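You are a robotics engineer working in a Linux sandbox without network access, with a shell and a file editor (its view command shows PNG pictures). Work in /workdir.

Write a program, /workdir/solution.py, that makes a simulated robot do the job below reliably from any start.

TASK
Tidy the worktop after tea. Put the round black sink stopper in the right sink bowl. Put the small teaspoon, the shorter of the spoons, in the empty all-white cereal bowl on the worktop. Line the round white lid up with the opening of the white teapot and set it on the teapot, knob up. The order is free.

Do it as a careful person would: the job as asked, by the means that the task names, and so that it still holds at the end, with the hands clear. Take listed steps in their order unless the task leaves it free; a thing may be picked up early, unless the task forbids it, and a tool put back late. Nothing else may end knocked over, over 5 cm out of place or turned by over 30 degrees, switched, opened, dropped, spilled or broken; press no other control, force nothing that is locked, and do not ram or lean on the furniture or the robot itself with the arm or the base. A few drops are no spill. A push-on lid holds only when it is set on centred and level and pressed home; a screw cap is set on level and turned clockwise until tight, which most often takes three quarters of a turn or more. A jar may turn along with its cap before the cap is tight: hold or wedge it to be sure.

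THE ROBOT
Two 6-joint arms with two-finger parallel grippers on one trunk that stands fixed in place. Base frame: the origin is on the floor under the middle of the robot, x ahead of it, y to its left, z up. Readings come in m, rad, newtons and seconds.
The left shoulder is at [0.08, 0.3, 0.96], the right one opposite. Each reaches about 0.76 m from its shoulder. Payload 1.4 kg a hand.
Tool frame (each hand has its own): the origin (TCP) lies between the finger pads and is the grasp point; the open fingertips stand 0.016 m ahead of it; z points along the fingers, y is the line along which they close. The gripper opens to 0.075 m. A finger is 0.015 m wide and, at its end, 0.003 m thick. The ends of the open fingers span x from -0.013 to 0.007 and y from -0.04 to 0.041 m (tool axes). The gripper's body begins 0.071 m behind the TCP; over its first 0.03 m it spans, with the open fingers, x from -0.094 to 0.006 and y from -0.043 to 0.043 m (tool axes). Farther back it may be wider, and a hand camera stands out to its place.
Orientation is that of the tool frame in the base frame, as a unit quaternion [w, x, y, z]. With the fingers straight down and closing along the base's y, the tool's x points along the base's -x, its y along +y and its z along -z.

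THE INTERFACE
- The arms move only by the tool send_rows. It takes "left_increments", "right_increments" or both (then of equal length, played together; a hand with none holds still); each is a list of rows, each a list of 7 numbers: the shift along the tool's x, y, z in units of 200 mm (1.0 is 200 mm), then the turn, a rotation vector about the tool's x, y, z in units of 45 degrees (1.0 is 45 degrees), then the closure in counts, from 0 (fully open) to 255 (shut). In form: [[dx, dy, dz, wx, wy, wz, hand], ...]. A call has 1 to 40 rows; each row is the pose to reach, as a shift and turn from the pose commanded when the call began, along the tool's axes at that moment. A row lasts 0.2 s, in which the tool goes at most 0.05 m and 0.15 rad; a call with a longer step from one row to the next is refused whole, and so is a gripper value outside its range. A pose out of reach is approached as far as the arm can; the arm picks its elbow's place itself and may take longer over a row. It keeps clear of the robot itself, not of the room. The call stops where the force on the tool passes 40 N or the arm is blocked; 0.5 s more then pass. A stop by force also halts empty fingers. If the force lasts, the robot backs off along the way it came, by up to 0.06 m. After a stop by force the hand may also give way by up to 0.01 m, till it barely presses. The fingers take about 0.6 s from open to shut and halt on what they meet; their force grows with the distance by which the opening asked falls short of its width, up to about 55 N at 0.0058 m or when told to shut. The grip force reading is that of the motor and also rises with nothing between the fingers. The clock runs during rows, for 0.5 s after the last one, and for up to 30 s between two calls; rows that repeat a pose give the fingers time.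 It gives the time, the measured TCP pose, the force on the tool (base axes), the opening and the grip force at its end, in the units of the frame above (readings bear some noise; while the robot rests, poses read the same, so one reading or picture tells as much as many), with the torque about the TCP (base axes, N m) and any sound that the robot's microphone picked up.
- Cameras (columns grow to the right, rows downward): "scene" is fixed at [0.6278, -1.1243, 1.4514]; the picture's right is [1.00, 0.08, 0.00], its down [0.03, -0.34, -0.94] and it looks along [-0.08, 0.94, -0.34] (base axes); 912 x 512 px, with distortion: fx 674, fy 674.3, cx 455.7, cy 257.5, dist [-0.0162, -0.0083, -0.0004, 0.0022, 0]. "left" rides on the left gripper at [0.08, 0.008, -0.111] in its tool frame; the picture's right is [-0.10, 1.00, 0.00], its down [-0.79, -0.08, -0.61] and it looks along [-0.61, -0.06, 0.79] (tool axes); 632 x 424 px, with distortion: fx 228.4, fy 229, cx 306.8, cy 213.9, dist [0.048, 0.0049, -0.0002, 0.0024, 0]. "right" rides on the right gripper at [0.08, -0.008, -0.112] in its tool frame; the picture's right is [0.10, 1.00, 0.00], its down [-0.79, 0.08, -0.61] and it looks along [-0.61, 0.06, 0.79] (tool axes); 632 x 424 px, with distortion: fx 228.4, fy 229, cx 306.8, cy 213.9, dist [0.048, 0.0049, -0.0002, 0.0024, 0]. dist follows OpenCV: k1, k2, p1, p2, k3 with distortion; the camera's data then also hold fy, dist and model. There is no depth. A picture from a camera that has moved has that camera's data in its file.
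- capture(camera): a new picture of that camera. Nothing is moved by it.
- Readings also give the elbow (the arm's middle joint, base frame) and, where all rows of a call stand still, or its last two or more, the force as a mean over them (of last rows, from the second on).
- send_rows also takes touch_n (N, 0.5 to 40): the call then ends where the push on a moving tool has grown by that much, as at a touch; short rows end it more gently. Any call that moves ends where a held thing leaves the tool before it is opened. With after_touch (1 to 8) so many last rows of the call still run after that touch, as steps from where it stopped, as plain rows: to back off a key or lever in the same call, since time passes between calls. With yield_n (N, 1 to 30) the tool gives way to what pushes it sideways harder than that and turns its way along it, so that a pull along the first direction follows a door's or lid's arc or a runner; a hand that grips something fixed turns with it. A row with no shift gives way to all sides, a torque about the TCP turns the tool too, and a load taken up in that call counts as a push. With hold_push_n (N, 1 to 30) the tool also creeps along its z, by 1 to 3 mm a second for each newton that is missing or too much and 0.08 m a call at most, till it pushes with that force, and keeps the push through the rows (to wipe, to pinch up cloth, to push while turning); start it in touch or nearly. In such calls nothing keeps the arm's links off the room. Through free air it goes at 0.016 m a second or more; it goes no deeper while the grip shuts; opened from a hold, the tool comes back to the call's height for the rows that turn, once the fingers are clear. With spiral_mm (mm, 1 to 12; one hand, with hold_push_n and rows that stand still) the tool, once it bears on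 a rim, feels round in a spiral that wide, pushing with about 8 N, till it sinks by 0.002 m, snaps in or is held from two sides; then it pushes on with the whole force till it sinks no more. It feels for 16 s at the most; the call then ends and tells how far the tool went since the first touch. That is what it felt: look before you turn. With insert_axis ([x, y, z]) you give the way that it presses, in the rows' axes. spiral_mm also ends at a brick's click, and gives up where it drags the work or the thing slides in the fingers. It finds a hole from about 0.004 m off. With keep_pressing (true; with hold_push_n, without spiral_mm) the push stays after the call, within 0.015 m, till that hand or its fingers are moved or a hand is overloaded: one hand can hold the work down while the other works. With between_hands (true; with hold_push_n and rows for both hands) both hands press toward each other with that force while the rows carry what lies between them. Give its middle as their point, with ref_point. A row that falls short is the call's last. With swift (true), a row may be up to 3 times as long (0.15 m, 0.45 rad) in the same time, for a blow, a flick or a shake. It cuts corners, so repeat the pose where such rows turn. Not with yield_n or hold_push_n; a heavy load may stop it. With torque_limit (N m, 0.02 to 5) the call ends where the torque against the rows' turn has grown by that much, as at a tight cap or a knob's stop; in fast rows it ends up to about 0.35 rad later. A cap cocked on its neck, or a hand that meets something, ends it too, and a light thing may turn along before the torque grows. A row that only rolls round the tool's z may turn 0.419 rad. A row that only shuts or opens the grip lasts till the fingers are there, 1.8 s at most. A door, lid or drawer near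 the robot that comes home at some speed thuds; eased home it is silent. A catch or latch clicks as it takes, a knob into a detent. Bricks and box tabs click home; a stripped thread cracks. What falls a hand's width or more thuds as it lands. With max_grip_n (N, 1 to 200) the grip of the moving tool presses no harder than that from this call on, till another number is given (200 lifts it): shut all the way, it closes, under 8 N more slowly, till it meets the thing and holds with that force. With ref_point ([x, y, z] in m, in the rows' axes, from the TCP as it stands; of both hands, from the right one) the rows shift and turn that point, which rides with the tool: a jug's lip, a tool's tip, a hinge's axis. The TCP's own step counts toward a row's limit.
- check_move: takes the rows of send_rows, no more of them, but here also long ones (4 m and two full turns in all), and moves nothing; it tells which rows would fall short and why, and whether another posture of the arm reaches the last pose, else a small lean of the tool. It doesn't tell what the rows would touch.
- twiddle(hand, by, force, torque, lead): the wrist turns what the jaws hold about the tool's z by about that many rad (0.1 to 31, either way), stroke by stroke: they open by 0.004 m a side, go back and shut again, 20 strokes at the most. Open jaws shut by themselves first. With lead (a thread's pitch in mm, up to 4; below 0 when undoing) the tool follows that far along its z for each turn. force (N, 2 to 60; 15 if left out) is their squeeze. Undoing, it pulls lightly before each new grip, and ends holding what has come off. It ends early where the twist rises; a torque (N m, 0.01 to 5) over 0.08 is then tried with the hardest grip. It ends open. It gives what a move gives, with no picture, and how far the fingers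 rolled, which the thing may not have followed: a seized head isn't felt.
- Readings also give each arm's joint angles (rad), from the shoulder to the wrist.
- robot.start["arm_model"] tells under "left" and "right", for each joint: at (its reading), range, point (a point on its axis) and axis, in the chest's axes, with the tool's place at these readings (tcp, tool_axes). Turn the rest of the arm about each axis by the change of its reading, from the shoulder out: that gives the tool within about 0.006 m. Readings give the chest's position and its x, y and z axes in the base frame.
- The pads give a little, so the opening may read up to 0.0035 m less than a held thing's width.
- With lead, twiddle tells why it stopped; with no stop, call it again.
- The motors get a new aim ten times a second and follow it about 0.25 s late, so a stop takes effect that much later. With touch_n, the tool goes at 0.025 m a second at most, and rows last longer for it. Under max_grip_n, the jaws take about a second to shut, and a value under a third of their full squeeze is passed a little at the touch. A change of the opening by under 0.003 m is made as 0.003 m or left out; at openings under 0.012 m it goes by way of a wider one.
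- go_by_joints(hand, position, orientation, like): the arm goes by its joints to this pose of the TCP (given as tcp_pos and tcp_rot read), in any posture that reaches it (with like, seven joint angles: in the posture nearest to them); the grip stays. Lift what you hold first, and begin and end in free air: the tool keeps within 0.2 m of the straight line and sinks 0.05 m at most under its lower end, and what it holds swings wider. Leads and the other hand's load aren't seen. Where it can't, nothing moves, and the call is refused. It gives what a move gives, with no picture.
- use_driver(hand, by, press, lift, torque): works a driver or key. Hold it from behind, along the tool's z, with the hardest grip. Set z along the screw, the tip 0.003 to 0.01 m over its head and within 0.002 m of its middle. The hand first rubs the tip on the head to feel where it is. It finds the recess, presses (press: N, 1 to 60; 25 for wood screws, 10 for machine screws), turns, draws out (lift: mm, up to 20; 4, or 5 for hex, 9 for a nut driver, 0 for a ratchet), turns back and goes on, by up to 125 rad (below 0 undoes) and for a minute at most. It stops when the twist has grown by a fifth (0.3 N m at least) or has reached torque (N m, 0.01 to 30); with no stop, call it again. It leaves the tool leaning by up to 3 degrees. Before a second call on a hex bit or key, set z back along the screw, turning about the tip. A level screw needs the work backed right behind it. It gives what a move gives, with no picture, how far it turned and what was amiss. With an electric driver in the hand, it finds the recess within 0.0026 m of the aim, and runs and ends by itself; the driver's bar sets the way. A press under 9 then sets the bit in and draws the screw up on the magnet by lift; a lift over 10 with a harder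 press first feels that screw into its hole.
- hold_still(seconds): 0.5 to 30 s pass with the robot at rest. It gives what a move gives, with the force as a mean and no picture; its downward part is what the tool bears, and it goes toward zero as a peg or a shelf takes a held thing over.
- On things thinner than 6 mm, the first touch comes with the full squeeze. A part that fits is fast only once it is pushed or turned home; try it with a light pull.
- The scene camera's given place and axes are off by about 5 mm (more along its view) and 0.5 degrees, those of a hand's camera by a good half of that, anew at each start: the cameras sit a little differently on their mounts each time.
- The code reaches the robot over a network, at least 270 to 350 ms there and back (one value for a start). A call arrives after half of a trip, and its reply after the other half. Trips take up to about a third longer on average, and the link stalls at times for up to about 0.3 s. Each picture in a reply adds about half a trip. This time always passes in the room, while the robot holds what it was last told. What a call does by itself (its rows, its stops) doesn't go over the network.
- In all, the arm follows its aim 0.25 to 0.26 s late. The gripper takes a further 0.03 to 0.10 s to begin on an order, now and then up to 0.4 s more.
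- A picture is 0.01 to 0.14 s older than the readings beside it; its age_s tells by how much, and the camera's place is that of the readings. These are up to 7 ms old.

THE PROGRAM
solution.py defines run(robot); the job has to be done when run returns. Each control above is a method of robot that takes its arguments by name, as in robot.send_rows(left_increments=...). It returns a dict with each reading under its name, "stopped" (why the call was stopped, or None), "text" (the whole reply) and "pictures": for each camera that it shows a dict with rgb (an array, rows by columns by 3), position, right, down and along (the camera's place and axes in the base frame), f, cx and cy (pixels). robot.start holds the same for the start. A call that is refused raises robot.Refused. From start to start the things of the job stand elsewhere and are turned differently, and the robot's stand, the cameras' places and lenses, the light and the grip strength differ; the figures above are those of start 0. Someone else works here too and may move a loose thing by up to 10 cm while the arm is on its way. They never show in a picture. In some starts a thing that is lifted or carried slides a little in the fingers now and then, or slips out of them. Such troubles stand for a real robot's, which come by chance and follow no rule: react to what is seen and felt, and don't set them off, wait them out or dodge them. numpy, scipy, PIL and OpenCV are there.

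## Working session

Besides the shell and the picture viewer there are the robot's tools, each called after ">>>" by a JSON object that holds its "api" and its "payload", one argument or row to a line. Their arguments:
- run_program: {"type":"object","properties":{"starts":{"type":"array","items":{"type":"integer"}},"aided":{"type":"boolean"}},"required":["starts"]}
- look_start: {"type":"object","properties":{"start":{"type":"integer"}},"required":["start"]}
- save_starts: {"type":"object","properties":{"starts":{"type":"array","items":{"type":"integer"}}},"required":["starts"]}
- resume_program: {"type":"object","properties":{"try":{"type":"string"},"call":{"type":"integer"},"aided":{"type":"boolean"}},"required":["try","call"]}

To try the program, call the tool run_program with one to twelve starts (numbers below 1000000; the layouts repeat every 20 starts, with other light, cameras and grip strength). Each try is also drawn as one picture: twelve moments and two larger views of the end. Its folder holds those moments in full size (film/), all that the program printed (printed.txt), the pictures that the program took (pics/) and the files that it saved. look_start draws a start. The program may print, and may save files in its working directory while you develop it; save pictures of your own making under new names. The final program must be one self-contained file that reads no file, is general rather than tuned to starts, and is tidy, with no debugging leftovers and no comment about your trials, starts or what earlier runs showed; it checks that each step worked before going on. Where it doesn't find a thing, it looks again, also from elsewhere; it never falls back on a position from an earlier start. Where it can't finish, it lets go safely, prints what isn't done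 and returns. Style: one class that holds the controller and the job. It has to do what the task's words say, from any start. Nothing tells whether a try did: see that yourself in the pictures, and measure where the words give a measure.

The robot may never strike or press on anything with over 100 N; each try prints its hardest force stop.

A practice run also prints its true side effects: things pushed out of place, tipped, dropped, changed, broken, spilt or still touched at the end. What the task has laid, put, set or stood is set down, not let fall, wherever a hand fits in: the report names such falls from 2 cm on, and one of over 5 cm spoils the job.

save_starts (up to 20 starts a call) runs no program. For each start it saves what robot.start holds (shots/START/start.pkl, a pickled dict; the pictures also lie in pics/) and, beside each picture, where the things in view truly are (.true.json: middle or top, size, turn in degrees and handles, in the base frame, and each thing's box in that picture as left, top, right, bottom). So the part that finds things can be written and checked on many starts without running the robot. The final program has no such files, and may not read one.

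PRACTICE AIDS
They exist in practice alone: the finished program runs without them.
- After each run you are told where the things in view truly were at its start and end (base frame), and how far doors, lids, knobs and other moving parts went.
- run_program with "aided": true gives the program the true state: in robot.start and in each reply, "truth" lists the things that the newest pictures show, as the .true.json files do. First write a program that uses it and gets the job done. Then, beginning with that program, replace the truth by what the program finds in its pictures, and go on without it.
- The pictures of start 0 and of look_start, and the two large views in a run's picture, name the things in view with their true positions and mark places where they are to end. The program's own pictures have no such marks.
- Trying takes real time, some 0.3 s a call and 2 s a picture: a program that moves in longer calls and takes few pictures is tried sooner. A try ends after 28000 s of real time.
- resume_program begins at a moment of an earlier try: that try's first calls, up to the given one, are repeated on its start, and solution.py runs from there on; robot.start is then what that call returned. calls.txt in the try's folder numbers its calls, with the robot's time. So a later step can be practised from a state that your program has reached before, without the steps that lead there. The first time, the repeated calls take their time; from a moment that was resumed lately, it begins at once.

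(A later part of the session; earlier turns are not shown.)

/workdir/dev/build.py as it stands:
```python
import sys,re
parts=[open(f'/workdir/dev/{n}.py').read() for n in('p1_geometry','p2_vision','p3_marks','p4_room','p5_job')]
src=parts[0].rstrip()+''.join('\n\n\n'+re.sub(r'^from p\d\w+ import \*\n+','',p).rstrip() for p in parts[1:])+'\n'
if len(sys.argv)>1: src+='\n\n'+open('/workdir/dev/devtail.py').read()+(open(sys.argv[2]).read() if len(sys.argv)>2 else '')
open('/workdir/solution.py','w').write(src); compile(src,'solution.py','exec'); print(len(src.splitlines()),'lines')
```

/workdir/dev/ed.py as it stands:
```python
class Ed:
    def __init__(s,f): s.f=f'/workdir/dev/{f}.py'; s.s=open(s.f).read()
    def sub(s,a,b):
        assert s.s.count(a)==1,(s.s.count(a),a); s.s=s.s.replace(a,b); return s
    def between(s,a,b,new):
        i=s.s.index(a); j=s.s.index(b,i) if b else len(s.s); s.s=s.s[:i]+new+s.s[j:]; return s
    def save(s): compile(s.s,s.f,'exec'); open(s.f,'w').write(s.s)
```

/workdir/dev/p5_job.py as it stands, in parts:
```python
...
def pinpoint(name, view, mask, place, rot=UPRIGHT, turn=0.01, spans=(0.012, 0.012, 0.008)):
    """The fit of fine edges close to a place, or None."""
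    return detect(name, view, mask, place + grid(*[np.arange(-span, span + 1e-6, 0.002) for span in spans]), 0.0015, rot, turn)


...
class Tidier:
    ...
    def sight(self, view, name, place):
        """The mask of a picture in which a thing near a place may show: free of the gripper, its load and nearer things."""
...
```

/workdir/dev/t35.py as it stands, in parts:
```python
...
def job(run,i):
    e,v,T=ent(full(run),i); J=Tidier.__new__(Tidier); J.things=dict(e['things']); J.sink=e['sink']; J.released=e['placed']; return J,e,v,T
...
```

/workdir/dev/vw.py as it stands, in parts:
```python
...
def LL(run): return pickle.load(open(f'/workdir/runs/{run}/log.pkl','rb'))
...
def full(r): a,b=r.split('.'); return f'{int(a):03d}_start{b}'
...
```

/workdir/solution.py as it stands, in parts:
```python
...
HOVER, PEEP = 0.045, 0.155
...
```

```bash
cd /workdir/dev; cat t35.py; echo ------; cat t44.py; echo -----; cat sm.py; ls ../runs | tail -30
```

```text
from vw import *
def job(run,i):
    e,v,T=ent(full(run),i); J=Tidier.__new__(Tidier); J.things=dict(e['things']); J.sink=e['sink']; J.released=e['placed']; return J,e,v,T
if __name__=='__main__':
  ims=[]
  for i in (14,15,24,25):
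    J,e,v,T=job('20.9',i); b=J.things['bowl']; m=J.sight(v,'bowl',b.place)
    pl=around(b.place,.02,.005); sc=contrast('bowl',v,m,.005,pl)[0].mean(-1)
    f=refine('bowl',v,m,pl[sc.argmax()]); print(i,sc.max(),f.quality,f.seen,f.place-b.place,contrast('bowl',v,m,.004,f.place)[0].round(1))
    ims.append(draw(v,[f],1)); ims.append(cv2.cvtColor(np.clip(v.white*100,0,255).astype(np.uint8)[::-1,::-1],cv2.COLOR_GRAY2BGR))
  sheet([cv2.resize(i,None,fx=.66,fy=.66,interpolation=cv2.INTER_AREA) for i in ims[:6]],2)
------
from t35 import *
ims=[]
for r in sys.argv[1:]:
  for i,e in enumerate(LL(full(r))):
    if 'line_up/peep' not in e['tag']: continue
    J,e,v,T=job(r,i); p=J.things['teapot'].place; g=pinpoint('rim',v,J.sight(v,'teapot',v.pos),p); print(r,i,g and (g.quality.round(2),g.seen.round(2),((g.place-p)*1e3).round(1)),'eye-pot',((v.pos-p)*1e3).round())
    ims.append(crop(draw(v,[g] if g else [],2.4),v,p+.116*UP,170,70,2.4))
sheet(ims,3)
-----
# python sm.py run : the noteworthy lines of each trace
import sys,glob,re
for d in sorted(glob.glob(f'/workdir/runs/{int(sys.argv[1]):03d}_start*')):
    try: L=open(d+'/trace.txt').read().splitlines()
    except OSError: continue
    print('==',d.split('/')[-1],L[-1],'| grips',*[l.split()[-1] for l in L if ' grip ' in l],'| lowers',*[re.search(r',([-\d.]+)\] push',l)[1] for l in L if ' lower ' in l],'|',*[l.split()[0][0]+l.split()[1] for l in L if l.split()[0] in('dish','rim','seam')])
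    for l in L:
        if re.search('MISSED|FAIL|OTHER|STOP|locate|SOUND|False',l) or ('TRUTH' in l and not re.search(r'> \[[^]]*, (0.694|1.039|0.9[56]\d*)\]',l)): print('   ',l.strip()[:140])
017_start2
017_start4
017_start5
017_start7
018_start10
018_start11
018_start8
018_start9
019_start11
019_start13
019_start14
019_start8
020_start0
020_start1
020_start10
020_start11
020_start3
020_start6
020_start8
020_start9
021_start6
022_start6
023_start12
023_start13
023_start14
023_start15
023_start16
023_start17
023_start18
023_start19
```

```bash
cd /workdir/dev; cat > t45.py <<'E'
from t35 import *
import glob
for d in sorted(glob.glob('/workdir/runs/02[03]_start*')+glob.glob('/workdir/runs/01[89]_start*')):
  r=d.split('/')[-1]; r=f"{int(r[:3])}.{r.split('start')[1]}"
  try: L=LL(full(r))
  except Exception as x: continue
  out=[]
  for i,e in enumerate(L):
    if 'check_lid/peep' not in e['tag']: continue
    J,e,v,T=job(r,i); p=J.things['teapot'].place; g=pinpoint('rim',v,J.sight(v,'teapot',v.pos),p); out.append((i,g and g.quality.round(2),((v.pos-p)*1e3).round()[2]))
  print(r,out)
E
python t45.py
```

```text
18.10 [(12, None, np.float64(159.0))]
18.11 [(12, None, np.float64(153.0)), (13, None, np.float64(143.0)), (14, None, np.float64(181.0))]
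18.8 [(13, None, np.float64(158.0)), (14, None, np.float64(147.0)), (15, None, np.float64(174.0))]
18.9 [(12, None, np.float64(166.0))]
19.11 [(11, None, np.float64(152.0)), (12, None, np.float64(172.0)), (16, None, np.float64(155.0))]
19.13 [(11, None, np.float64(158.0)), (12, None, np.float64(182.0)), (16, None, np.float64(153.0))]
19.14 [(11, None, np.float64(159.0))]
19.8 [(11, None, np.float64(159.0)), (12, None, np.float64(182.0)), (16, None, np.float64(162.0))]
20.0 [(19, None, np.float64(154.0))]
20.1 [(21, None, np.float64(164.0))]
20.10 [(19, None, np.float64(157.0))]
20.11 [(20, None, np.float64(149.0))]
20.3 [(19, None, np.float64(153.0))]
20.6 [(95, None, np.float64(137.0))]
20.8 [(19, None, np.float64(151.0))]
20.9 [(30, None, np.float64(165.0))]
23.12 [(19, None, np.float64(151.0))]
23.13 [(19, None, np.float64(147.0))]
23.14 [(21, None, np.float64(147.0))]
23.15 [(19, None, np.float64(145.0))]
23.16 [(38, None, np.float64(149.0))]
23.17 [(19, None, np.float64(146.0))]
23.18 [(19, None, np.float64(143.0))]
23.19 [(21, None, np.float64(147.0))]
```

```bash
cd /workdir/dev; python - <<'E'
from ed import Ed
Ed('p5_job').sub("HOVER, PEEP = 0.045, 0.155","HOVER, PEEP = 0.045, 0.158").sub("rim.quality > 0.6 else","rim.quality > 0.5 else").save()
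E
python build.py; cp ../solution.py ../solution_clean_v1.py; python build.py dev
```

```text
1335 lines
1410 lines
```

>>> {"api": "run_program", "payload": {
  "starts": [120,141,162,183,204,225,246,267,288,309],
  "aided": true
}}

```text
start 120: the program ran to its end; ended at 318 s after 139 calls; force stops 0; side effects: none; picture: runs/024_start120/film.png
truly, at the start (base frame, m): sink stopper middle [0.427, 0.199, 0.918], turned 68.0 degrees; teaspoon middle [0.532, -0.207, 0.917], turned -73.0 degrees; cereal bowl middle [0.7, -0.18, 0.944], turned -90.0 degrees; teapot lid middle [0.436, -0.019, 0.93], turned -46.0 degrees; teapot middle [0.696, -0.01, 0.969], turned 0.0 degrees; dishwasher program dial middle [0.39, -0.221, 0.777], turned to 0.0 degrees (shut 0.0, open 240.0); dishwasher power button middle [0.399, -0.163, 0.771], slid to -0.0 (shut 0.0, open 0.002); dishwasher start button middle [0.399, -0.499, 0.771], slid to -0.0 (shut 0.0, open 0.002); dirty mug middle [0.53, -0.518, 0.957], turned -90.0 degrees; right sink cupboard door middle [0.411, 0.219, 0.495], turned to 0.0 degrees (shut 0.0, open 100.0); dirty fork middle [0.672, -0.49, 0.921], turned -86.0 degrees; dishwasher door middle [0.436, -0.261, 0.467], turned to -0.0 degrees (shut 0.0, open 88.0)
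truly, at the end (base frame, m): sink stopper middle [0.602, 0.277, 0.694], turned 180.0 degrees; right sink bowl top [0.675, 0.277, 0.686], turned -90.0 degrees; teaspoon middle [0.727, -0.176, 0.958], turned -155.0 degrees; cereal bowl middle [0.7, -0.18, 0.944], turned -90.0 degrees; teapot lid middle [0.701, -0.008, 1.039], turned -17.0 degrees; teapot middle [0.696, -0.01, 0.969], turned 0.0 degrees; dirty mug middle [0.53, -0.518, 0.957], turned -90.0 degrees; dishwasher start button middle [0.399, -0.499, 0.771], slid to -0.0 (shut 0.0, open 0.002); dishwasher program dial middle [0.39, -0.221, 0.777], turned to 0.0 degrees (shut 0.0, open 240.0); dishwasher power button middle [0.399, -0.163, 0.771], slid to -0.0 (shut 0.0, open 0.002); dirty mug middle [0.51, -0.668, 0.957], turned -90.0 degrees
truly, parts that move: dishwasher program dial turns from 0 (shut) to 240 (open) degrees: 0 at the start, 0 to 0 on the way, 0 at the end; dishwasher power button slides from 0 (shut) to 2 (open) mm: -0 at the start, -0 to -0 on the way, -0 at the end; dishwasher start button slides from 0 (shut) to 2 (open) mm: -0 at the start, -0 to -0 on the way, -0 at the end; right sink cupboard door turns from 0 (shut) to 100 (open) degrees: 0 at the start, 0 to 0 on the way, 0 at the end; dishwasher door turns from 0 (shut) to 88 (open) degrees: -0 at the start, -0 to -0 on the way, -0 at the end; tap spout turns from -50 (shut) to 50 (open) degrees: 50 at the start, 50 to 50 on the way, 50 at the end; soap pump slides from 0 (shut) to 14 (open) mm: -0 at the start, -0 to -0 on the way, -0 at the end; tap lever turns from 0 (shut) to 30 (open) degrees: 0 at the start, 0 to 0 on the way, 0 at the end
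Done.

start 141: the program ran to its end; ended at 314 s after 143 calls; force stops 0; side effects: none; picture: runs/024_start141/film.png
truly, at the start (base frame, m): sink stopper middle [0.387, 0.188, 0.918], turned 49.0 degrees; teaspoon middle [0.398, -0.267, 0.917], turned 45.0 degrees; cereal bowl middle [0.583, -0.292, 0.944], turned -44.0 degrees; teapot lid middle [0.417, -0.08, 0.93], turned 56.0 degrees; teapot middle [0.646, -0.06, 0.969], turned 0.0 degrees; dirty mug middle [0.48, -0.568, 0.957], turned -90.0 degrees; dishwasher start button middle [0.349, -0.549, 0.771], slid to -0.0 (shut 0.0, open 0.002); dishwasher program dial middle [0.34, -0.271, 0.777], turned to 0.0 degrees (shut 0.0, open 240.0); dirty mug middle [0.46, -0.718, 0.957], turned -90.0 degrees; dishwasher power button middle [0.349, -0.213, 0.771], slid to -0.0 (shut 0.0, open 0.002); dirty fork middle [0.622, -0.54, 0.921], turned -86.0 degrees
truly, at the end (base frame, m): sink stopper middle [0.543, 0.189, 0.694], turned 15.0 degrees; right sink bowl top [0.625, 0.227, 0.686], turned -90.0 degrees; teaspoon middle [0.553, -0.3, 0.958], turned 15.0 degrees; cereal bowl middle [0.583, -0.292, 0.944], turned -44.0 degrees; teapot lid middle [0.653, -0.059, 1.039], turned 93.0 degrees; teapot middle [0.647, -0.06, 0.969], turned 1.0 degrees; dirty mug middle [0.48, -0.568, 0.957], turned -90.0 degrees; dishwasher program dial middle [0.34, -0.271, 0.777], turned to 0.0 degrees (shut 0.0, open 240.0); dishwasher power button middle [0.349, -0.213, 0.771], slid to -0.0 (shut 0.0, open 0.002); dishwasher start button middle [0.349, -0.549, 0.771], slid to -0.0 (shut 0.0, open 0.002); dirty mug middle [0.46, -0.718, 0.957], turned -90.0 degrees; dirty fork middle [0.622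, -0.54, 0.921], turned -86.0 degrees
truly, parts that move: dishwasher start button slides from 0 (shut) to 2 (open) mm: -0 at the start, -0 to -0 on the way, -0 at the end; dishwasher program dial turns from 0 (shut) to 240 (open) degrees: 0 at the start, 0 to 0 on the way, 0 at the end; dishwasher power button slides from 0 (shut) to 2 (open) mm: -0 at the start, -0 to -0 on the way, -0 at the end; disposer button slides from 0 (shut) to 6 (open) mm: -0 at the start, -0 to -0 on the way, -0 at the end; tap spout turns from -50 (shut) to 50 (open) degrees: 50 at the start, 50 to 50 on the way, 50 at the end; tap lever turns from 0 (shut) to 30 (open) degrees: 0 at the start, 0 to 0 on the way, 0 at the end; soap pump slides from 0 (shut) to 14 (open) mm: -0 at the start, -0 to -0 on the way, -0 at the end; soap pump collar turns from 0 (shut) to 70 (open) degrees: 0 at the start, 0 to 0 on the way, 0 at the end
Done.

start 162: the program ran to its end; ended at 316 s after 137 calls; force stops 0; side effects: none; picture: runs/024_start162/film.png
truly, at the start (base frame, m): sink stopper middle [0.432, 0.053, 0.918], turned -115.0 degrees; teaspoon middle [0.53, -0.291, 0.917], turned 86.0 degrees; cereal bowl middle [0.7, -0.28, 0.944], turned -90.0 degrees; teapot lid middle [0.424, -0.09, 0.93], turned 57.0 degrees; teapot middle [0.709, -0.091, 0.969], turned -177.0 degrees; dishwasher program dial middle [0.39, -0.321, 0.777], turned to 0.0 degrees (shut 0.0, open 240.0); dishwasher power button middle [0.399, -0.263, 0.771], slid to -0.0 (shut 0.0, open 0.002); dishwasher start button middle [0.399, -0.599, 0.771], slid to -0.0 (shut 0.0, open 0.002); dirty mug middle [0.53, -0.618, 0.957], turned -90.0 degrees; left sink cupboard door middle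 [0.411, 0.473, 0.495], turned to 0.0 degrees (shut 0.0, open 88.0); dishwasher door middle [0.436, -0.361, 0.467], turned to -0.0 degrees (shut 0.0, open 88.0); right sink cupboard door middle [0.411, 0.119, 0.495], turned to 0.0 degrees (shut 0.0, open 100.0)
truly, at the end (base frame, m): sink stopper middle [0.603, 0.137, 0.694], turned -165.0 degrees; right sink bowl top [0.675, 0.177, 0.686], turned -90.0 degrees; teaspoon middle [0.727, -0.277, 0.957], turned 174.0 degrees; cereal bowl middle [0.7, -0.28, 0.944], turned -90.0 degrees; teapot lid middle [0.706, -0.092, 1.039], turned 103.0 degrees; teapot middle [0.709, -0.091, 0.969], turned -177.0 degrees; dishwasher program dial middle [0.39, -0.321, 0.777], turned to 0.0 degrees (shut 0.0, open 240.0); dishwasher power button middle [0.399, -0.263, 0.771], slid to -0.0 (shut 0.0, open 0.002); dirty mug middle [0.53, -0.618, 0.957], turned -90.0 degrees; dishwasher start button middle [0.399, -0.599, 0.771], slid to -0.0 (shut 0.0, open 0.002)
truly, parts that move: dishwasher program dial turns from 0 (shut) to 240 (open) degrees: 0 at the start, 0 to 0 on the way, 0 at the end; dishwasher power button slides from 0 (shut) to 2 (open) mm: -0 at the start, -0 to -0 on the way, -0 at the end; dishwasher start button slides from 0 (shut) to 2 (open) mm: -0 at the start, -0 to -0 on the way, -0 at the end; left sink cupboard door turns from 0 (shut) to 88 (open) degrees: 0 at the start, 0 to 0 on the way, 0 at the end; dishwasher door turns from 0 (shut) to 88 (open) degrees: -0 at the start, -0 to -0 on the way, -0 at the end; right sink cupboard door turns from 0 (shut) to 100 (open) degrees: 0 at the start, 0 to 0 on the way, 0 at the end; tap spout turns from -50 (shut) to 50 (open) degrees: 50 at the start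, 50 to 50 on the way, 50 at the end; tap lever turns from 0 (shut) to 30 (open) degrees: 0 at the start, 0 to 0 on the way, 0 at the end
Done.

start 183: the program ran to its end; ended at 414 s after 176 calls; force stops 0; side effects: none; picture: runs/024_start183/film.png
truly, at the start (base frame, m): sink stopper middle [0.367, 0.234, 0.918], turned 175.0 degrees; teaspoon middle [0.428, -0.215, 0.917], turned -113.0 degrees; cereal bowl middle [0.586, -0.308, 0.944], turned -143.0 degrees; teapot lid middle [0.408, 0.067, 0.93], turned -133.0 degrees; teapot middle [0.709, -0.071, 0.969], turned -2.0 degrees; dirty mug middle [0.48, -0.568, 0.957], turned -90.0 degrees; dishwasher start button middle [0.349, -0.549, 0.771], slid to -0.0 (shut 0.0, open 0.002); dishwasher program dial middle [0.34, -0.271, 0.777], turned to 0.0 degrees (shut 0.0, open 240.0); dirty mug middle [0.46, -0.718, 0.957], turned -90.0 degrees; dishwasher power button middle [0.349, -0.213, 0.771], slid to -0.0 (shut 0.0, open 0.002)
truly, at the end (base frame, m): sink stopper middle [0.541, 0.23, 0.694], turned -179.0 degrees; right sink bowl top [0.625, 0.227, 0.686], turned -90.0 degrees; teaspoon middle [0.61, -0.288, 0.958], turned -133.0 degrees; cereal bowl middle [0.586, -0.308, 0.944], turned -143.0 degrees; teapot lid middle [0.711, -0.07, 1.039], turned -110.0 degrees; teapot middle [0.711, -0.071, 0.969], turned -1.0 degrees; dirty mug middle [0.48, -0.568, 0.957], turned -90.0 degrees; dishwasher program dial middle [0.34, -0.271, 0.777], turned to 0.0 degrees (shut 0.0, open 240.0); dishwasher power button middle [0.349, -0.213, 0.771], slid to -0.0 (shut 0.0, open 0.002); dishwasher start button middle [0.349, -0.549, 0.771], slid to -0.0 (shut 0.0, open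 0.002); dirty mug middle [0.46, -0.718, 0.957], turned -90.0 degrees; dirty fork middle [0.622, -0.54, 0.921], turned -86.0 degrees
truly, parts that move: dishwasher start button slides from 0 (shut) to 2 (open) mm: -0 at the start, -0 to -0 on the way, -0 at the end; dishwasher program dial turns from 0 (shut) to 240 (open) degrees: 0 at the start, 0 to 0 on the way, 0 at the end; dishwasher power button slides from 0 (shut) to 2 (open) mm: -0 at the start, -0 to -0 on the way, -0 at the end; disposer button slides from 0 (shut) to 6 (open) mm: -0 at the start, -0 to -0 on the way, -0 at the end; tap spout turns from -50 (shut) to 50 (open) degrees: 50 at the start, 50 to 50 on the way, 50 at the end; tap lever turns from 0 (shut) to 30 (open) degrees: 0 at the start, 0 to 0 on the way, 0 at the end; soap pump slides from 0 (shut) to 14 (open) mm: -0 at the start, -0 to -0 on the way, -0 at the end; soap pump collar turns from 0 (shut) to 70 (open) degrees: 0 at the start, 0 to 0 on the way, 0 at the end
Done.

start 204: the program ran to its end; ended at 311 s after 149 calls; force stops 0; side effects: none; picture: runs/024_start204/film.png
truly, at the start (base frame, m): sink stopper middle [0.444, 0.302, 0.918], turned 108.0 degrees; right sink bowl top [0.675, 0.277, 0.686], turned -90.0 degrees; teaspoon middle [0.432, -0.146, 0.917], turned 127.0 degrees; cereal bowl middle [0.614, -0.223, 0.944], turned -94.0 degrees; teapot lid middle [0.451, 0.028, 0.93], turned -98.0 degrees; teapot middle [0.696, -0.01, 0.969], turned 0.0 degrees; dishwasher program dial middle [0.39, -0.221, 0.777], turned to 0.0 degrees (shut 0.0, open 240.0); dishwasher power button middle [0.399, -0.163, 0.771], slid to -0.0 (shut 0.0, open 0.002); dishwasher start button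 middle [0.399, -0.499, 0.771], slid to -0.0 (shut 0.0, open 0.002); dirty mug middle [0.53, -0.518, 0.957], turned -90.0 degrees; right sink cupboard door middle [0.411, 0.219, 0.495], turned to 0.0 degrees (shut 0.0, open 100.0); dirty mug middle [0.51, -0.668, 0.957], turned -90.0 degrees; dirty fork middle [0.672, -0.49, 0.921], turned -86.0 degrees; dishwasher door middle [0.436, -0.261, 0.467], turned to -0.0 degrees (shut 0.0, open 88.0)
truly, at the end (base frame, m): sink stopper middle [0.589, 0.317, 0.694], turned 165.0 degrees; right sink bowl top [0.675, 0.277, 0.686], turned -90.0 degrees; teaspoon middle [0.64, -0.238, 0.957], turned 149.0 degrees; cereal bowl middle [0.614, -0.223, 0.944], turned -93.0 degrees; teapot lid middle [0.7, -0.012, 1.039], turned -46.0 degrees; teapot middle [0.696, -0.01, 0.969], turned 0.0 degrees; dirty mug middle [0.53, -0.518, 0.957], turned -90.0 degrees; dishwasher program dial middle [0.39, -0.221, 0.777], turned to 0.0 degrees (shut 0.0, open 240.0); dishwasher start button middle [0.399, -0.499, 0.771], slid to -0.0 (shut 0.0, open 0.002); dishwasher power button middle [0.399, -0.163, 0.771], slid to -0.0 (shut 0.0, open 0.002); dirty mug middle [0.51, -0.668, 0.957], turned -90.0 degrees
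truly, parts that move: dishwasher program dial turns from 0 (shut) to 240 (open) degrees: 0 at the start, 0 to 0 on the way, 0 at the end; dishwasher power button slides from 0 (shut) to 2 (open) mm: -0 at the start, -0 to -0 on the way, -0 at the end; dishwasher start button slides from 0 (shut) to 2 (open) mm: -0 at the start, -0 to -0 on the way, -0 at the end; right sink cupboard door turns from 0 (shut) to 100 (open) degrees: 0 at the start, 0 to 0 on the way, 0 at the end; dishwasher door turns from 0 (shut) to 88 (open) degrees: -0 at the start, -0 to -0 on the way, -0 at the end; tap spout turns from -50 (shut) to 50 (open) degrees: 50 at the start, 50 to 50 on the way, 50 at the end; tap lever turns from 0 (shut) to 30 (open) degrees: 0 at the start, 0 to 0 on the way, 0 at the end; tap heat knob turns from 0 (shut) to 60 (open) degrees: 0 at the start, 0 to 0 on the way, 0 at the end
Done.

start 225: the program ran to its end; ended at 320 s after 144 calls; force stops 0; side effects: none; picture: runs/024_start225/film.png
truly, at the start (base frame, m): sink stopper middle [0.437, 0.317, 0.918], turned 91.0 degrees; teaspoon middle [0.448, -0.159, 0.917], turned -9.0 degrees; cereal bowl middle [0.622, -0.221, 0.944], turned -100.0 degrees; teapot lid middle [0.416, -0.055, 0.93], turned 91.0 degrees; teapot middle [0.696, -0.01, 0.969], turned 0.0 degrees; dishwasher program dial middle [0.39, -0.221, 0.777], turned to 0.0 degrees (shut 0.0, open 240.0); dishwasher power button middle [0.399, -0.163, 0.771], slid to -0.0 (shut 0.0, open 0.002); dishwasher start button middle [0.399, -0.499, 0.771], slid to -0.0 (shut 0.0, open 0.002); dirty mug middle [0.53, -0.518, 0.957], turned -90.0 degrees; left sink cupboard door middle [0.411, 0.573, 0.495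], turned to 0.0 degrees (shut 0.0, open 88.0); dirty mug middle [0.51, -0.668, 0.957], turned -90.0 degrees; dirty fork middle [0.672, -0.49, 0.921], turned -86.0 degrees; dishwasher door middle [0.436, -0.261, 0.467], turned to -0.0 degrees (shut 0.0, open 88.0)
truly, at the end (base frame, m): sink stopper middle [0.592, 0.235, 0.694], turned 15.0 degrees; right sink bowl top [0.675, 0.277, 0.686], turned -90.0 degrees; teaspoon middle [0.595, -0.229, 0.957], turned 18.0 degrees; cereal bowl middle [0.622, -0.221, 0.944], turned -101.0 degrees; teapot lid middle [0.7, -0.007, 1.039], turned 134.0 degrees; teapot middle [0.697, -0.011, 0.969], turned -1.0 degrees; dirty mug middle [0.53, -0.518, 0.957], turned -90.0 degrees; dishwasher program dial middle [0.39, -0.221, 0.777], turned to 0.0 degrees (shut 0.0, open 240.0); dishwasher start button middle [0.399, -0.499, 0.771], slid to -0.0 (shut 0.0, open 0.002); dishwasher power button middle [0.399, -0.163, 0.771], slid to -0.0 (shut 0.0, open 0.002); dirty mug middle [0.51, -0.668, 0.957], turned -90.0 degrees
truly, parts that move: dishwasher program dial turns from 0 (shut) to 240 (open) degrees: 0 at the start, 0 to 0 on the way, 0 at the end; dishwasher power button slides from 0 (shut) to 2 (open) mm: -0 at the start, -0 to -0 on the way, -0 at the end; dishwasher start button slides from 0 (shut) to 2 (open) mm: -0 at the start, -0 to -0 on the way, -0 at the end; left sink cupboard door turns from 0 (shut) to 88 (open) degrees: 0 at the start, 0 to 0 on the way, 0 at the end; dishwasher door turns from 0 (shut) to 88 (open) degrees: -0 at the start, -0 to -0 on the way, -0 at the end; tap spout turns from -50 (shut) to 50 (open) degrees: 50 at the start, 50 to 50 on the way, 50 at the end; tap lever turns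 from 0 (shut) to 30 (open) degrees: 0 at the start, 0 to 0 on the way, 0 at the end; right sink cupboard door turns from 0 (shut) to 100 (open) degrees: 0 at the start, 0 to 0 on the way, 0 at the end
Done.

start 246: the program ran to its end; ended at 343 s after 157 calls; force stops 0; side effects: none; picture: runs/024_start246/film.png
truly, at the start (base frame, m): sink stopper middle [0.479, 0.287, 0.918], turned 57.0 degrees; teaspoon middle [0.472, -0.263, 0.917], turned -74.0 degrees; cereal bowl middle [0.689, -0.246, 0.944], turned 85.0 degrees; teapot lid middle [0.526, 0.014, 0.93], turned 163.0 degrees; teapot middle [0.739, -0.027, 0.969], turned -12.0 degrees; dishwasher program dial middle [0.44, -0.271, 0.777], turned to 0.0 degrees (shut 0.0, open 240.0); dishwasher power button middle [0.449, -0.213, 0.771], slid to -0.0 (shut 0.0, open 0.002); dishwasher start button middle [0.449, -0.549, 0.771], slid to -0.0 (shut 0.0, open 0.002); dirty mug middle [0.58, -0.568, 0.957], turned -90.0 degrees; right sink cupboard door middle [0.461, 0.169, 0.495], turned to 0.0 degrees (shut 0.0, open 100.0)
truly, at the end (base frame, m): sink stopper middle [0.647, 0.194, 0.694], turned 15.0 degrees; right sink bowl top [0.725, 0.227, 0.686], turned -90.0 degrees; teaspoon middle [0.714, -0.261, 0.957], turned 169.0 degrees; cereal bowl middle [0.689, -0.246, 0.944], turned 85.0 degrees; teapot lid middle [0.742, -0.029, 1.039], turned 179.0 degrees; teapot middle [0.74, -0.028, 0.969], turned -12.0 degrees; dishwasher program dial middle [0.44, -0.271, 0.777], turned to 0.0 degrees (shut 0.0, open 240.0); dishwasher power button middle [0.449, -0.213, 0.771], slid to -0.0 (shut 0.0, open 0.002); dirty mug middle [0.58, -0.568, 0.957], turned -90.0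 degrees; dishwasher start button middle [0.449, -0.549, 0.771], slid to -0.0 (shut 0.0, open 0.002)
truly, parts that move: dishwasher program dial turns from 0 (shut) to 240 (open) degrees: 0 at the start, 0 to 0 on the way, 0 at the end; dishwasher power button slides from 0 (shut) to 2 (open) mm: -0 at the start, -0 to -0 on the way, -0 at the end; dishwasher start button slides from 0 (shut) to 2 (open) mm: -0 at the start, -0 to -0 on the way, -0 at the end; right sink cupboard door turns from 0 (shut) to 100 (open) degrees: 0 at the start, 0 to 0 on the way, 0 at the end; tap lever turns from 0 (shut) to 30 (open) degrees: 0 at the start, 0 to 0 on the way, 0 at the end; soap pump slides from 0 (shut) to 14 (open) mm: -0 at the start, -0 to -0 on the way, -0 at the end; tap heat knob turns from 0 (shut) to 60 (open) degrees: 0 at the start, 0 to 0 on the way, 0 at the end; soap pump collar turns from 0 (shut) to 70 (open) degrees: 0 at the start, 0 to 0 on the way, 0 at the end
Done.

start 267: the program ran to its end; ended at 306 s after 140 calls; force stops 0; side effects: none; picture: runs/024_start267/film.png
truly, at the start (base frame, m): sink stopper middle [0.428, 0.187, 0.918], turned -79.0 degrees; teaspoon middle [0.487, -0.265, 0.917], turned -145.0 degrees; cereal bowl middle [0.657, -0.191, 0.944], turned 5.0 degrees; teapot lid middle [0.429, -0.001, 0.93], turned 54.0 degrees; teapot middle [0.688, 0.022, 0.969], turned 9.0 degrees; dishwasher program dial middle [0.39, -0.221, 0.777], turned to 0.0 degrees (shut 0.0, open 240.0); dishwasher power button middle [0.399, -0.163, 0.771], slid to -0.0 (shut 0.0, open 0.002); dishwasher start button middle [0.399, -0.499, 0.771], slid to -0.0 (shut 0.0, open 0.002); dirty mug middle [0.53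, -0.518, 0.957], turned -90.0 degrees; right sink cupboard door middle [0.411, 0.219, 0.495], turned to 0.0 degrees (shut 0.0, open 100.0); dirty mug middle [0.51, -0.668, 0.957], turned -90.0 degrees; dirty fork middle [0.672, -0.49, 0.921], turned -86.0 degrees; dishwasher door middle [0.436, -0.261, 0.467], turned to -0.0 degrees (shut 0.0, open 88.0)
truly, at the end (base frame, m): sink stopper middle [0.59, 0.318, 0.694], turned -15.0 degrees; right sink bowl top [0.675, 0.277, 0.686], turned -90.0 degrees; cereal bowl middle [0.657, -0.191, 0.944], turned 5.0 degrees; teapot lid middle [0.692, 0.02, 1.039], turned 102.0 degrees; teapot middle [0.689, 0.022, 0.969], turned 10.0 degrees; dirty mug middle [0.53, -0.518, 0.957], turned -90.0 degrees; dishwasher program dial middle [0.39, -0.221, 0.777], turned to 0.0 degrees (shut 0.0, open 240.0); dishwasher start button middle [0.399, -0.499, 0.771], slid to -0.0 (shut 0.0, open 0.002); dishwasher power button middle [0.399, -0.163, 0.771], slid to -0.0 (shut 0.0, open 0.002); dirty mug middle [0.51, -0.668, 0.957], turned -90.0 degrees
truly, parts that move: dishwasher program dial turns from 0 (shut) to 240 (open) degrees: 0 at the start, 0 to 0 on the way, 0 at the end; dishwasher power button slides from 0 (shut) to 2 (open) mm: -0 at the start, -0 to -0 on the way, -0 at the end; dishwasher start button slides from 0 (shut) to 2 (open) mm: -0 at the start, -0 to -0 on the way, -0 at the end; right sink cupboard door turns from 0 (shut) to 100 (open) degrees: 0 at the start, 0 to 0 on the way, 0 at the end; dishwasher door turns from 0 (shut) to 88 (open) degrees: -0 at the start, -0 to -0 on the way, -0 at the end; tap spout turns from -50 (shut) to 50 (open) degrees: 50 at the start, 50 to 50 on the way, 50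 at the end; soap pump slides from 0 (shut) to 14 (open) mm: -0 at the start, -0 to -0 on the way, -0 at the end; soap pump collar turns from 0 (shut) to 70 (open) degrees: 0 at the start, 0 to 0 on the way, 0 at the end
Done.

start 288: the program ran to its end; ended at 341 s after 154 calls; force stops 0; side effects: none; picture: runs/024_start288/film.png
truly, at the start (base frame, m): sink stopper middle [0.431, 0.184, 0.918], turned 134.0 degrees; teaspoon middle [0.515, -0.164, 0.917], turned -92.0 degrees; cereal bowl middle [0.66, -0.201, 0.944], turned 94.0 degrees; teapot lid middle [0.457, -0.025, 0.93], turned 9.0 degrees; teapot middle [0.696, -0.01, 0.969], turned 0.0 degrees; dishwasher program dial middle [0.39, -0.221, 0.777], turned to 0.0 degrees (shut 0.0, open 240.0); dishwasher power button middle [0.399, -0.163, 0.771], slid to -0.0 (shut 0.0, open 0.002); dishwasher start button middle [0.399, -0.499, 0.771], slid to -0.0 (shut 0.0, open 0.002); dirty mug middle [0.53, -0.518, 0.957], turned -90.0 degrees; right sink cupboard door middle [0.411, 0.219, 0.495], turned to 0.0 degrees (shut 0.0, open 100.0); dirty fork middle [0.672, -0.49, 0.921], turned -86.0 degrees; dishwasher door middle [0.436, -0.261, 0.467], turned to -0.0 degrees (shut 0.0, open 88.0)
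truly, at the end (base frame, m): sink stopper middle [0.595, 0.313, 0.694], turned 165.0 degrees; right sink bowl top [0.675, 0.277, 0.686], turned -90.0 degrees; teaspoon middle [0.688, -0.208, 0.957], turned -174.0 degrees; cereal bowl middle [0.66, -0.201, 0.944], turned 94.0 degrees; teapot lid middle [0.7, -0.01, 1.039], turned 33.0 degrees; teapot middle [0.696, -0.01, 0.969], turned 0.0 degrees; dirty mug middle [0.53, -0.518, 0.957], turned -90.0 degrees; dishwasher start button middle [0.399, -0.499, 0.771], slid to -0.0 (shut 0.0, open 0.002); dishwasher program dial middle [0.39, -0.221, 0.777], turned to 0.0 degrees (shut 0.0, open 240.0); dishwasher power button middle [0.399, -0.163, 0.771], slid to -0.0 (shut 0.0, open 0.002); dirty mug middle [0.51, -0.668, 0.957], turned -90.0 degrees
truly, parts that move: dishwasher program dial turns from 0 (shut) to 240 (open) degrees: 0 at the start, 0 to 0 on the way, 0 at the end; dishwasher power button slides from 0 (shut) to 2 (open) mm: -0 at the start, -0 to -0 on the way, -0 at the end; dishwasher start button slides from 0 (shut) to 2 (open) mm: -0 at the start, -0 to -0 on the way, -0 at the end; right sink cupboard door turns from 0 (shut) to 100 (open) degrees: 0 at the start, 0 to 0 on the way, 0 at the end; dishwasher door turns from 0 (shut) to 88 (open) degrees: -0 at the start, -0 to -0 on the way, -0 at the end; tap spout turns from -50 (shut) to 50 (open) degrees: 50 at the start, 50 to 50 on the way, 50 at the end; soap pump slides from 0 (shut) to 14 (open) mm: -0 at the start, -0 to -0 on the way, -0 at the end; soap pump collar turns from 0 (shut) to 70 (open) degrees: 0 at the start, 0 to 0 on the way, 0 at the end
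Done.

start 309: the program ran to its end; ended at 360 s after 171 calls; force stops 0; side effects: none; picture: runs/024_start309/film.png
truly, at the start (base frame, m): sink stopper middle [0.368, 0.083, 0.918], turned -172.0 degrees; right sink bowl top [0.625, 0.177, 0.686], turned -90.0 degrees; teaspoon middle [0.393, -0.267, 0.917], turned -166.0 degrees; cereal bowl middle [0.585, -0.313, 0.944], turned -59.0 degrees; teapot lid middle [0.368, -0.164, 0.93], turned 89.0 degrees; teapot middle [0.642, -0.069, 0.969], turned -5.0 degrees; dirty mug middle [0.48, -0.618, 0.957], turned -90.0 degrees; dishwasher program dial middle [0.34, -0.321, 0.777], turned to 0.0 degrees (shut 0.0, open 240.0); dishwasher start button middle [0.349, -0.599, 0.771], slid to -0.0 (shut 0.0, open 0.002); dishwasher power button middle [0.349, -0.263, 0.771], slid to -0.0 (shut 0.0, open 0.002); dirty mug middle [0.46, -0.768, 0.957], turned -90.0 degrees; dirty fork middle [0.622, -0.59, 0.921], turned -86.0 degrees; white bowl middle [0.537, 0.515, 0.723], turned -90.0 degrees
truly, at the end (base frame, m): sink stopper middle [0.536, 0.137, 0.694], turned -165.0 degrees; right sink bowl top [0.625, 0.177, 0.686], turned -90.0 degrees; teaspoon middle [0.615, -0.307, 0.958], turned -165.0 degrees; cereal bowl middle [0.585, -0.313, 0.944], turned -60.0 degrees; teapot lid middle [0.647, -0.07, 1.039], turned 91.0 degrees; teapot middle [0.642, -0.069, 0.969], turned -5.0 degrees; dishwasher program dial middle [0.34, -0.321, 0.777], turned to 0.0 degrees (shut 0.0, open 240.0); dishwasher power button middle [0.349, -0.263, 0.771], slid to -0.0 (shut 0.0, open 0.002); dirty mug middle [0.48, -0.618, 0.957], turned -90.0 degrees; dishwasher start button middle [0.349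, -0.599, 0.771], slid to -0.0 (shut 0.0, open 0.002); dirty mug middle [0.46, -0.768, 0.957], turned -90.0 degrees
truly, parts that move: dishwasher program dial turns from 0 (shut) to 240 (open) degrees: 0 at the start, 0 to 0 on the way, 0 at the end; dishwasher start button slides from 0 (shut) to 2 (open) mm: -0 at the start, -0 to -0 on the way, -0 at the end; dishwasher power button slides from 0 (shut) to 2 (open) mm: -0 at the start, -0 to -0 on the way, -0 at the end; disposer button slides from 0 (shut) to 6 (open) mm: -0 at the start, -0 to -0 on the way, -0 at the end; tap spout turns from -50 (shut) to 50 (open) degrees: 50 at the start, 50 to 50 on the way, 50 at the end; tap lever turns from 0 (shut) to 30 (open) degrees: 0 at the start, 0 to 0 on the way, 0 at the end; soap pump slides from 0 (shut) to 14 (open) mm: -0 at the start, -0 to -0 on the way, -0 at the end; tap heat knob turns from 0 (shut) to 60 (open) degrees: 0 at the start, 0 to 0 on the way, 0 at the end
Trouble: stopped in row 6 (left hand): the held thing left the tool; the commanded pose is now the measured one.
Trouble: the lid is not on the teapot yet.
Done.
```

```bash
cd /workdir/dev; python sm.py 24; echo; cat ../runs/024_start309/trace.txt | cut -c1-170 | tail -32
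```

```text
== 024_start120 [139] end 317.8 cpu 28 pics 20 | grips 0.002 0.0022 0.0185 | lowers 3.6 28.0 1.1 -2.2 -0.3 9.4 | dq0.81 rq0.77 sq0.94
== 024_start141 [143] end 313.7 cpu 28 pics 22 | grips 0.002 0.005 0.0188 | lowers 2.8 25.1 0.9 0.9 -2.5 9.5 | dq0.91 rq0.78 sq0.97
    [73] look #14 r spoon MISSED
== 024_start162 [137] end 315.4 cpu 29 pics 20 | grips 0.0021 0.0021 0.0189 | lowers 4.4 24.8 1.3 -0.5 0.8 10.3 | dq0.93 rq0.76 sq0.93
== 024_start183 [176] end 413.4 cpu 32 pics 32 | grips 0.0021 0.0047 0.0185 | lowers 3.0 27.1 1.0 1.2 -1.5 9.6 | dq0.80 rq0.75 sq0.97
    [65] TRUTH teaspoon [0.428, -0.215, 0.917] -> [0.429, -0.314, 0.917] -111.0 18
    [65] look #11 r spoon MISSED
    [67] look #12 r spoon MISSED
    [69] look #13 r spoon MISSED
    [95] locate spoon e[-3,-4,0] yaw1
    [115] look #24 r bowl MISSED
== 024_start204 [149] end 311.0 cpu 26 pics 20 | grips 0.002 0.005 0.0186 | lowers 1.7 30.2 0.8 0.5 0.8 9.2 | dq0.75 rq0.79 sq0.96
== 024_start225 [144] end 320.1 cpu 26 pics 20 | grips 0.002 0.0053 0.0185 | lowers 3.3 30.0 0.8 0.9 -1.6 11.0 | dq0.96 rq0.79 sq0.88
    [69] look #12 r spoon MISSED
== 024_start246 [157] end 342.5 cpu 27 pics 20 | grips 0.0018 0.0018 0.0185 | lowers 0.9 49.7 1.3 0.7 0.7 8.4 | dq0.89 rq0.97 sq0.87
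== 024_start267 [140] end 305.8 cpu 27 pics 20 | grips 0.002 0.0051 0.0187 | lowers 1.1 30.2 0.9 0.9 -1.3 10.0 | dq0.78 rq0.78 sq0.93
== 024_start288 [154] end 341.1 cpu 27 pics 20 | grips 0.002 0.0018 0.0186 | lowers 4.6 22.5 3.0 3.2 0.3 10.2 | dq0.86 rq0.74 sq0.93
== 024_start309 [171] end 359.7 cpu 27 pics 22 | grips 0.0021 0.0051 0.0186 0.0188 | lowers 3.0 29.4 1.2 0.4 0.6 -0.1 11.7 | dq0.97 rq0.79 sq0.91
    [28] TRUTH sink stopper [0.368, 0.083, 0.918] -> [0.39, 0.062, 0.918] -172.0 0
    [129] STOP tidy/bring_lid/line_up/peep/travel/follow/play stopped in row 6 (left hand): the held thing left the tool; the commanded pose is 
    [129] SOUND tidy/bring_lid/line_up/peep/travel/follow/play heard thud
    [130] FAIL Trouble: stopped in row 6 (left hand): the held thing left the tool; the commanded pose is now the measured one.
    [133] FAIL Trouble: the lid is not on the teapot yet.
    [135] TRUTH teapot lid [0.368, -0.164, 0.93] -> [0.365, -0.171, 0.93] 87.0 0

[45] grip 0.0021
[57] lower 9 [0.6,-0.4,29.4] push [ -4   1 -20] F [2 0 6]
   [62] TRUTH sink stopper [0.39, 0.062, 0.918] -> [0.536, 0.137, 0.694] -165.0 0
      dish q0.97 [-1.2,-3.6,0.2] tilt0.9
[66] look #12 r spoon e[5,-3,0] yaw-2 q0.49 d0.19
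[69] look #13 r spoon e[4,-4,0] yaw1 q0.48 d0.19
[81] lower 12 [0.1,0.1,1.2] push [ 0  0 -4] F [-4 -1  0]
[82] grip 0.0051
[86] look #14 r bowl e[7,-7,1] q0.85 d0.25
[89] look #15 r bowl e[7,-5,1] q0.99 d0.19
[103] lower 13 [2.5,0.2,0.4] push [-3 -1 -6] F [ 3 -1  3]
   [108] TRUTH teaspoon [0.615, -0.306, 1.034] -> [0.615, -0.307, 0.958] -165.0 35
[108] look #16 r bowl e[7,-2,0] q0.80 d0.24
      filled True s0.85
[112] look #17 l lid e[8,-2,4] q0.88 d0.20
[126] lower 11 [-0.7,-0.1,0.6] push [ 1  1 -7] F [0 0 3]
[127] grip 0.0186
   [129] STOP tidy/bring_lid/line_up/peep/travel/follow/play stopped in row 6 (left hand): the held thing left the tool; the commanded pose is now the measured one []
   [129] SOUND tidy/bring_lid/line_up/peep/travel/follow/play heard thud
[130] FAIL Trouble: stopped in row 6 (left hand): the held thing left the tool; the commanded pose is now the measured one.
[133] FAIL Trouble: the lid is not on the teapot yet.
   [135] TRUTH teapot lid [0.368, -0.164, 0.93] -> [0.365, -0.171, 0.93] 87.0 0
[135] look #18 l lid e[9,-3,5] q0.88 d0.20
[148] lower 11 [0.3,-0.0,-0.1] push [ 0  1 -7] F [0 0 2]
[149] grip 0.0188
[153] lid in hand #19 [-0.7,-1.7,2.0] pitch-8 roll1
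      rim q0.79 [3.3,0.6,3.2] tilt0.8
[155] lid in hand #20 [-0.0,1.2,-0.1] pitch-8 roll1
[163] lower 8 [0.8,-0.2,11.7] push [-3  2 -1] F [ 1 -2 -1]
   [168] TRUTH teapot lid [0.64, -0.07, 1.063] -> [0.647, -0.07, 1.039] 91.0 0
      seam q0.91 [-1.4,-0.7,0.9] tilt1.0
[171] end 359.7 cpu 27 pics 22
```

View /workdir/runs/024_start309/film.png

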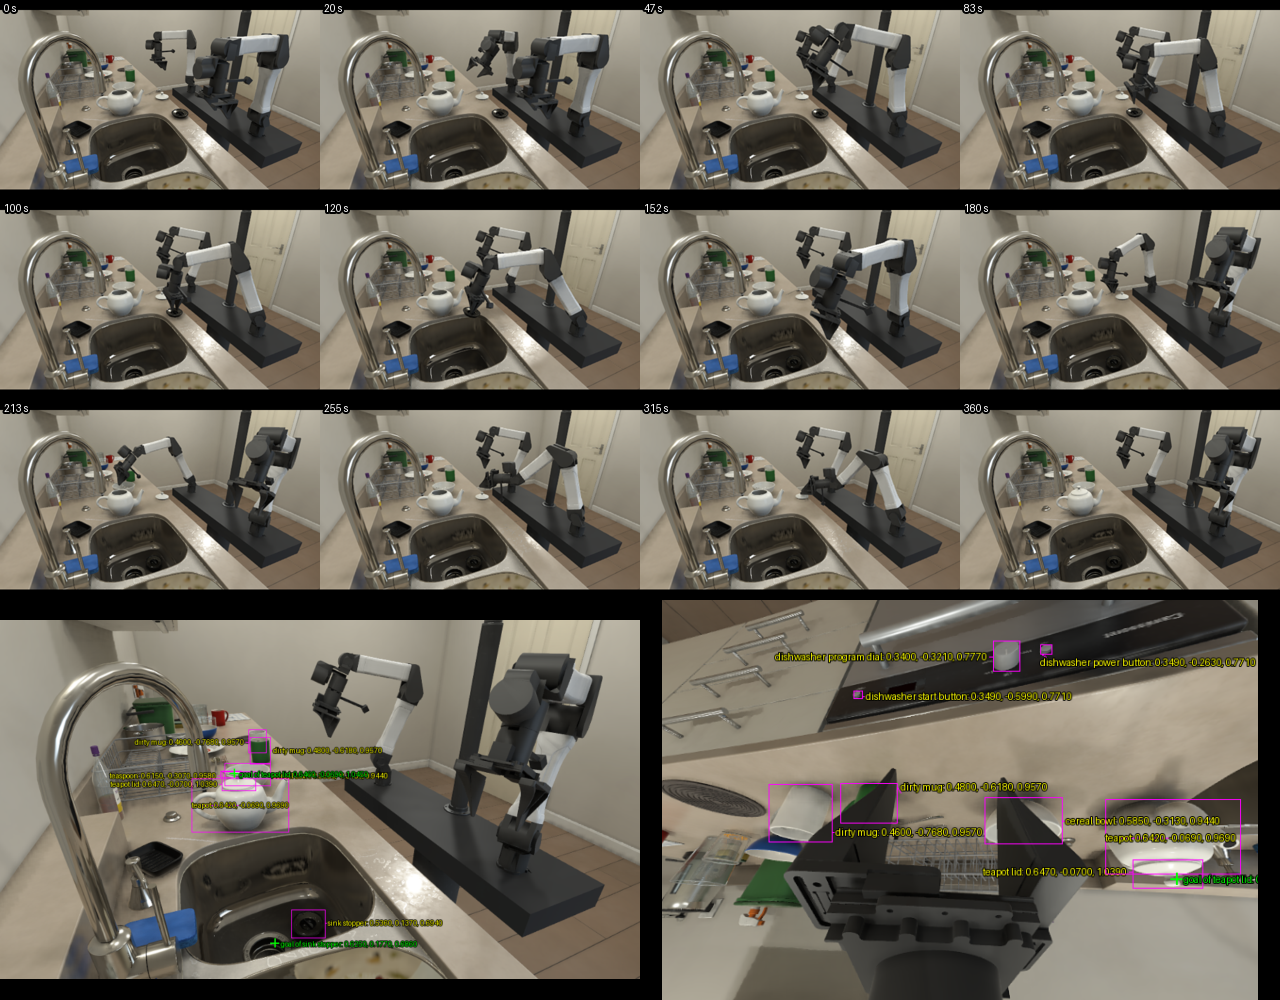

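```bash
cd /workdir/dev; head -14 ../runs/024_start246/trace.txt | cut -c1-200; cat cl.py; grep -h "lower" ../runs/02[034]_start*/trace.txt | awk '{print}' | grep -E ",(2[0-9]|3[0-9]|4[0-9]|5[0-9])\.[0-9]\] push" | cut -c1-100
```

```text
[28] survey 8 [0.736 0.221] teapot e[10,-8,1] yaw-3 | bowl e[8,-9,0] | lid e[10,-5,0] | stopper e[13,-4,0] yaw-6 | spoon e[5,-7,0] yaw-0
[30] look #8 l stopper e[15,-8,1] yaw-3 q0.74 d0.20
[33] look #9 l stopper e[15,-7,0] yaw0 q0.75 d0.18
[45] lower 12 [0.6,0.2,0.9] push [-1  1 -9] F [-4 -1  3]
[46] grip 0.0018
[61] lower 11 [5.2,-0.0,49.7] push [-17   2 -36] F [ 2 -1  4]
   [66] TRUTH sink stopper [0.479, 0.287, 0.918] -> [0.647, 0.194, 0.694] 15.0 0
      dish q0.89 [-10.6,-3.8,5.2] tilt1.2
[70] look #11 r spoon e[5,-12,0] yaw-1 q0.64 d0.20
[73] look #12 r spoon e[3,-14,0] yaw-1 q0.67 d0.16
[85] lower 12 [-0.8,-0.1,1.3] push [ 1 -1 -4] F [-4  1 -1]
[86] grip 0.0018
[91] look #13 r bowl e[3,-14,-1] q0.80 d0.24
[94] look #14 r bowl e[2,-14,-1] q0.99 d0.16
# python cl.py run first last : calls with tcp, force, width
from vw import *
C=pickle.load(open(f'/workdir/runs/{full(sys.argv[1])}/calls.pkl','rb')); h=sys.argv[4] if len(sys.argv)>4 else 'right'
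for n in range(int(sys.argv[2]),int(sys.argv[3])+1):
    k,c,o=C[n-1]
    if h+'_tcp_pos' in o: print(n,'/'.join(dict.fromkeys(c.split('/')[-4:-1])),o[h+'_tcp_pos'],np.round(o[h+'_contact_force']).astype(int),o[h+'_gripper_width'],o['stopped'] or '')
[57] lower 8 [0.6,-0.5,31.4] push [ -3  -1 -18] F [-3  1  5]
[57] lower 10 [2.4,-1.2,25.3] push [-16   3 -21] F [-4  1  7]
[57] lower 8 [0.0,-0.4,31.8] push [ -2  -1 -21] F [-4  1  6]
[59] lower 10 [2.1,-0.5,26.2] push [ -9   1 -18] F [-8  1  5]
[55] lower 9 [1.8,-0.4,27.1] push [ -3   1 -18] F [-6  1  6]
[54] lower 6 [3.7,-0.2,52.3] push [-10   3 -25] F [2 1 3]
[57] lower 9 [1.8,0.0,23.6] push [ -9  -1 -19] F [3 0 4]
[57] lower 9 [1.3,-0.7,29.8] push [ -6   3 -22] F [ 4 -1  7]
[57] lower 9 [0.3,-0.6,28.5] push [ -3   1 -18] F [-2  0  6]
[57] lower 9 [1.6,0.2,26.1] push [ -7   0 -19] F [0 0 6]
[65] lower 9 [0.8,0.1,31.2] push [ -3   1 -22] F [ 3 -1  7]
[58] lower 8 [2.1,-0.6,27.5] push [ -7   2 -17] F [-2  0  6]
[86] lower 9 [1.4,-0.2,33.2] push [ -9   2 -25] F [0 0 9]
[58] lower 9 [4.0,-0.6,28.2] push [-6  1 -5] F [ 8 -1  0]
[56] lower 9 [2.7,-0.2,28.4] push [-14   3 -21] F [ 0 -1  4]
[57] lower 9 [0.5,0.5,30.2] push [ -4  -1 -23] F [5 0 7]
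[57] lower 9 [1.2,-0.4,28.0] push [ -8   0 -23] F [-5  1  6]
[56] lower 10 [1.6,-0.6,25.1] push [-10   1 -19] F [-5  1  6]
[57] lower 9 [0.9,0.1,24.8] push [ -5   0 -20] F [-1  0  7]
[56] lower 9 [1.7,-0.1,27.1] push [ -7   1 -19] F [0 0 8]
[58] lower 9 [1.2,0.2,30.2] push [ -9  -1 -23] F [-5  0  7]
[57] lower 8 [2.2,-0.4,30.0] push [ -4   0 -17] F [-4 -1  5]
[61] lower 11 [5.2,-0.0,49.7] push [-17   2 -36] F [ 2 -1  4]
[57] lower 8 [1.2,0.2,30.2] push [ -7   0 -21] F [-1  0  6]
[58] lower 10 [2.8,0.5,22.5] push [-13   0 -21] F [ 8 -1  5]
[57] lower 9 [0.6,-0.4,29.4] push [ -4   1 -20] F [2 0 6]
```

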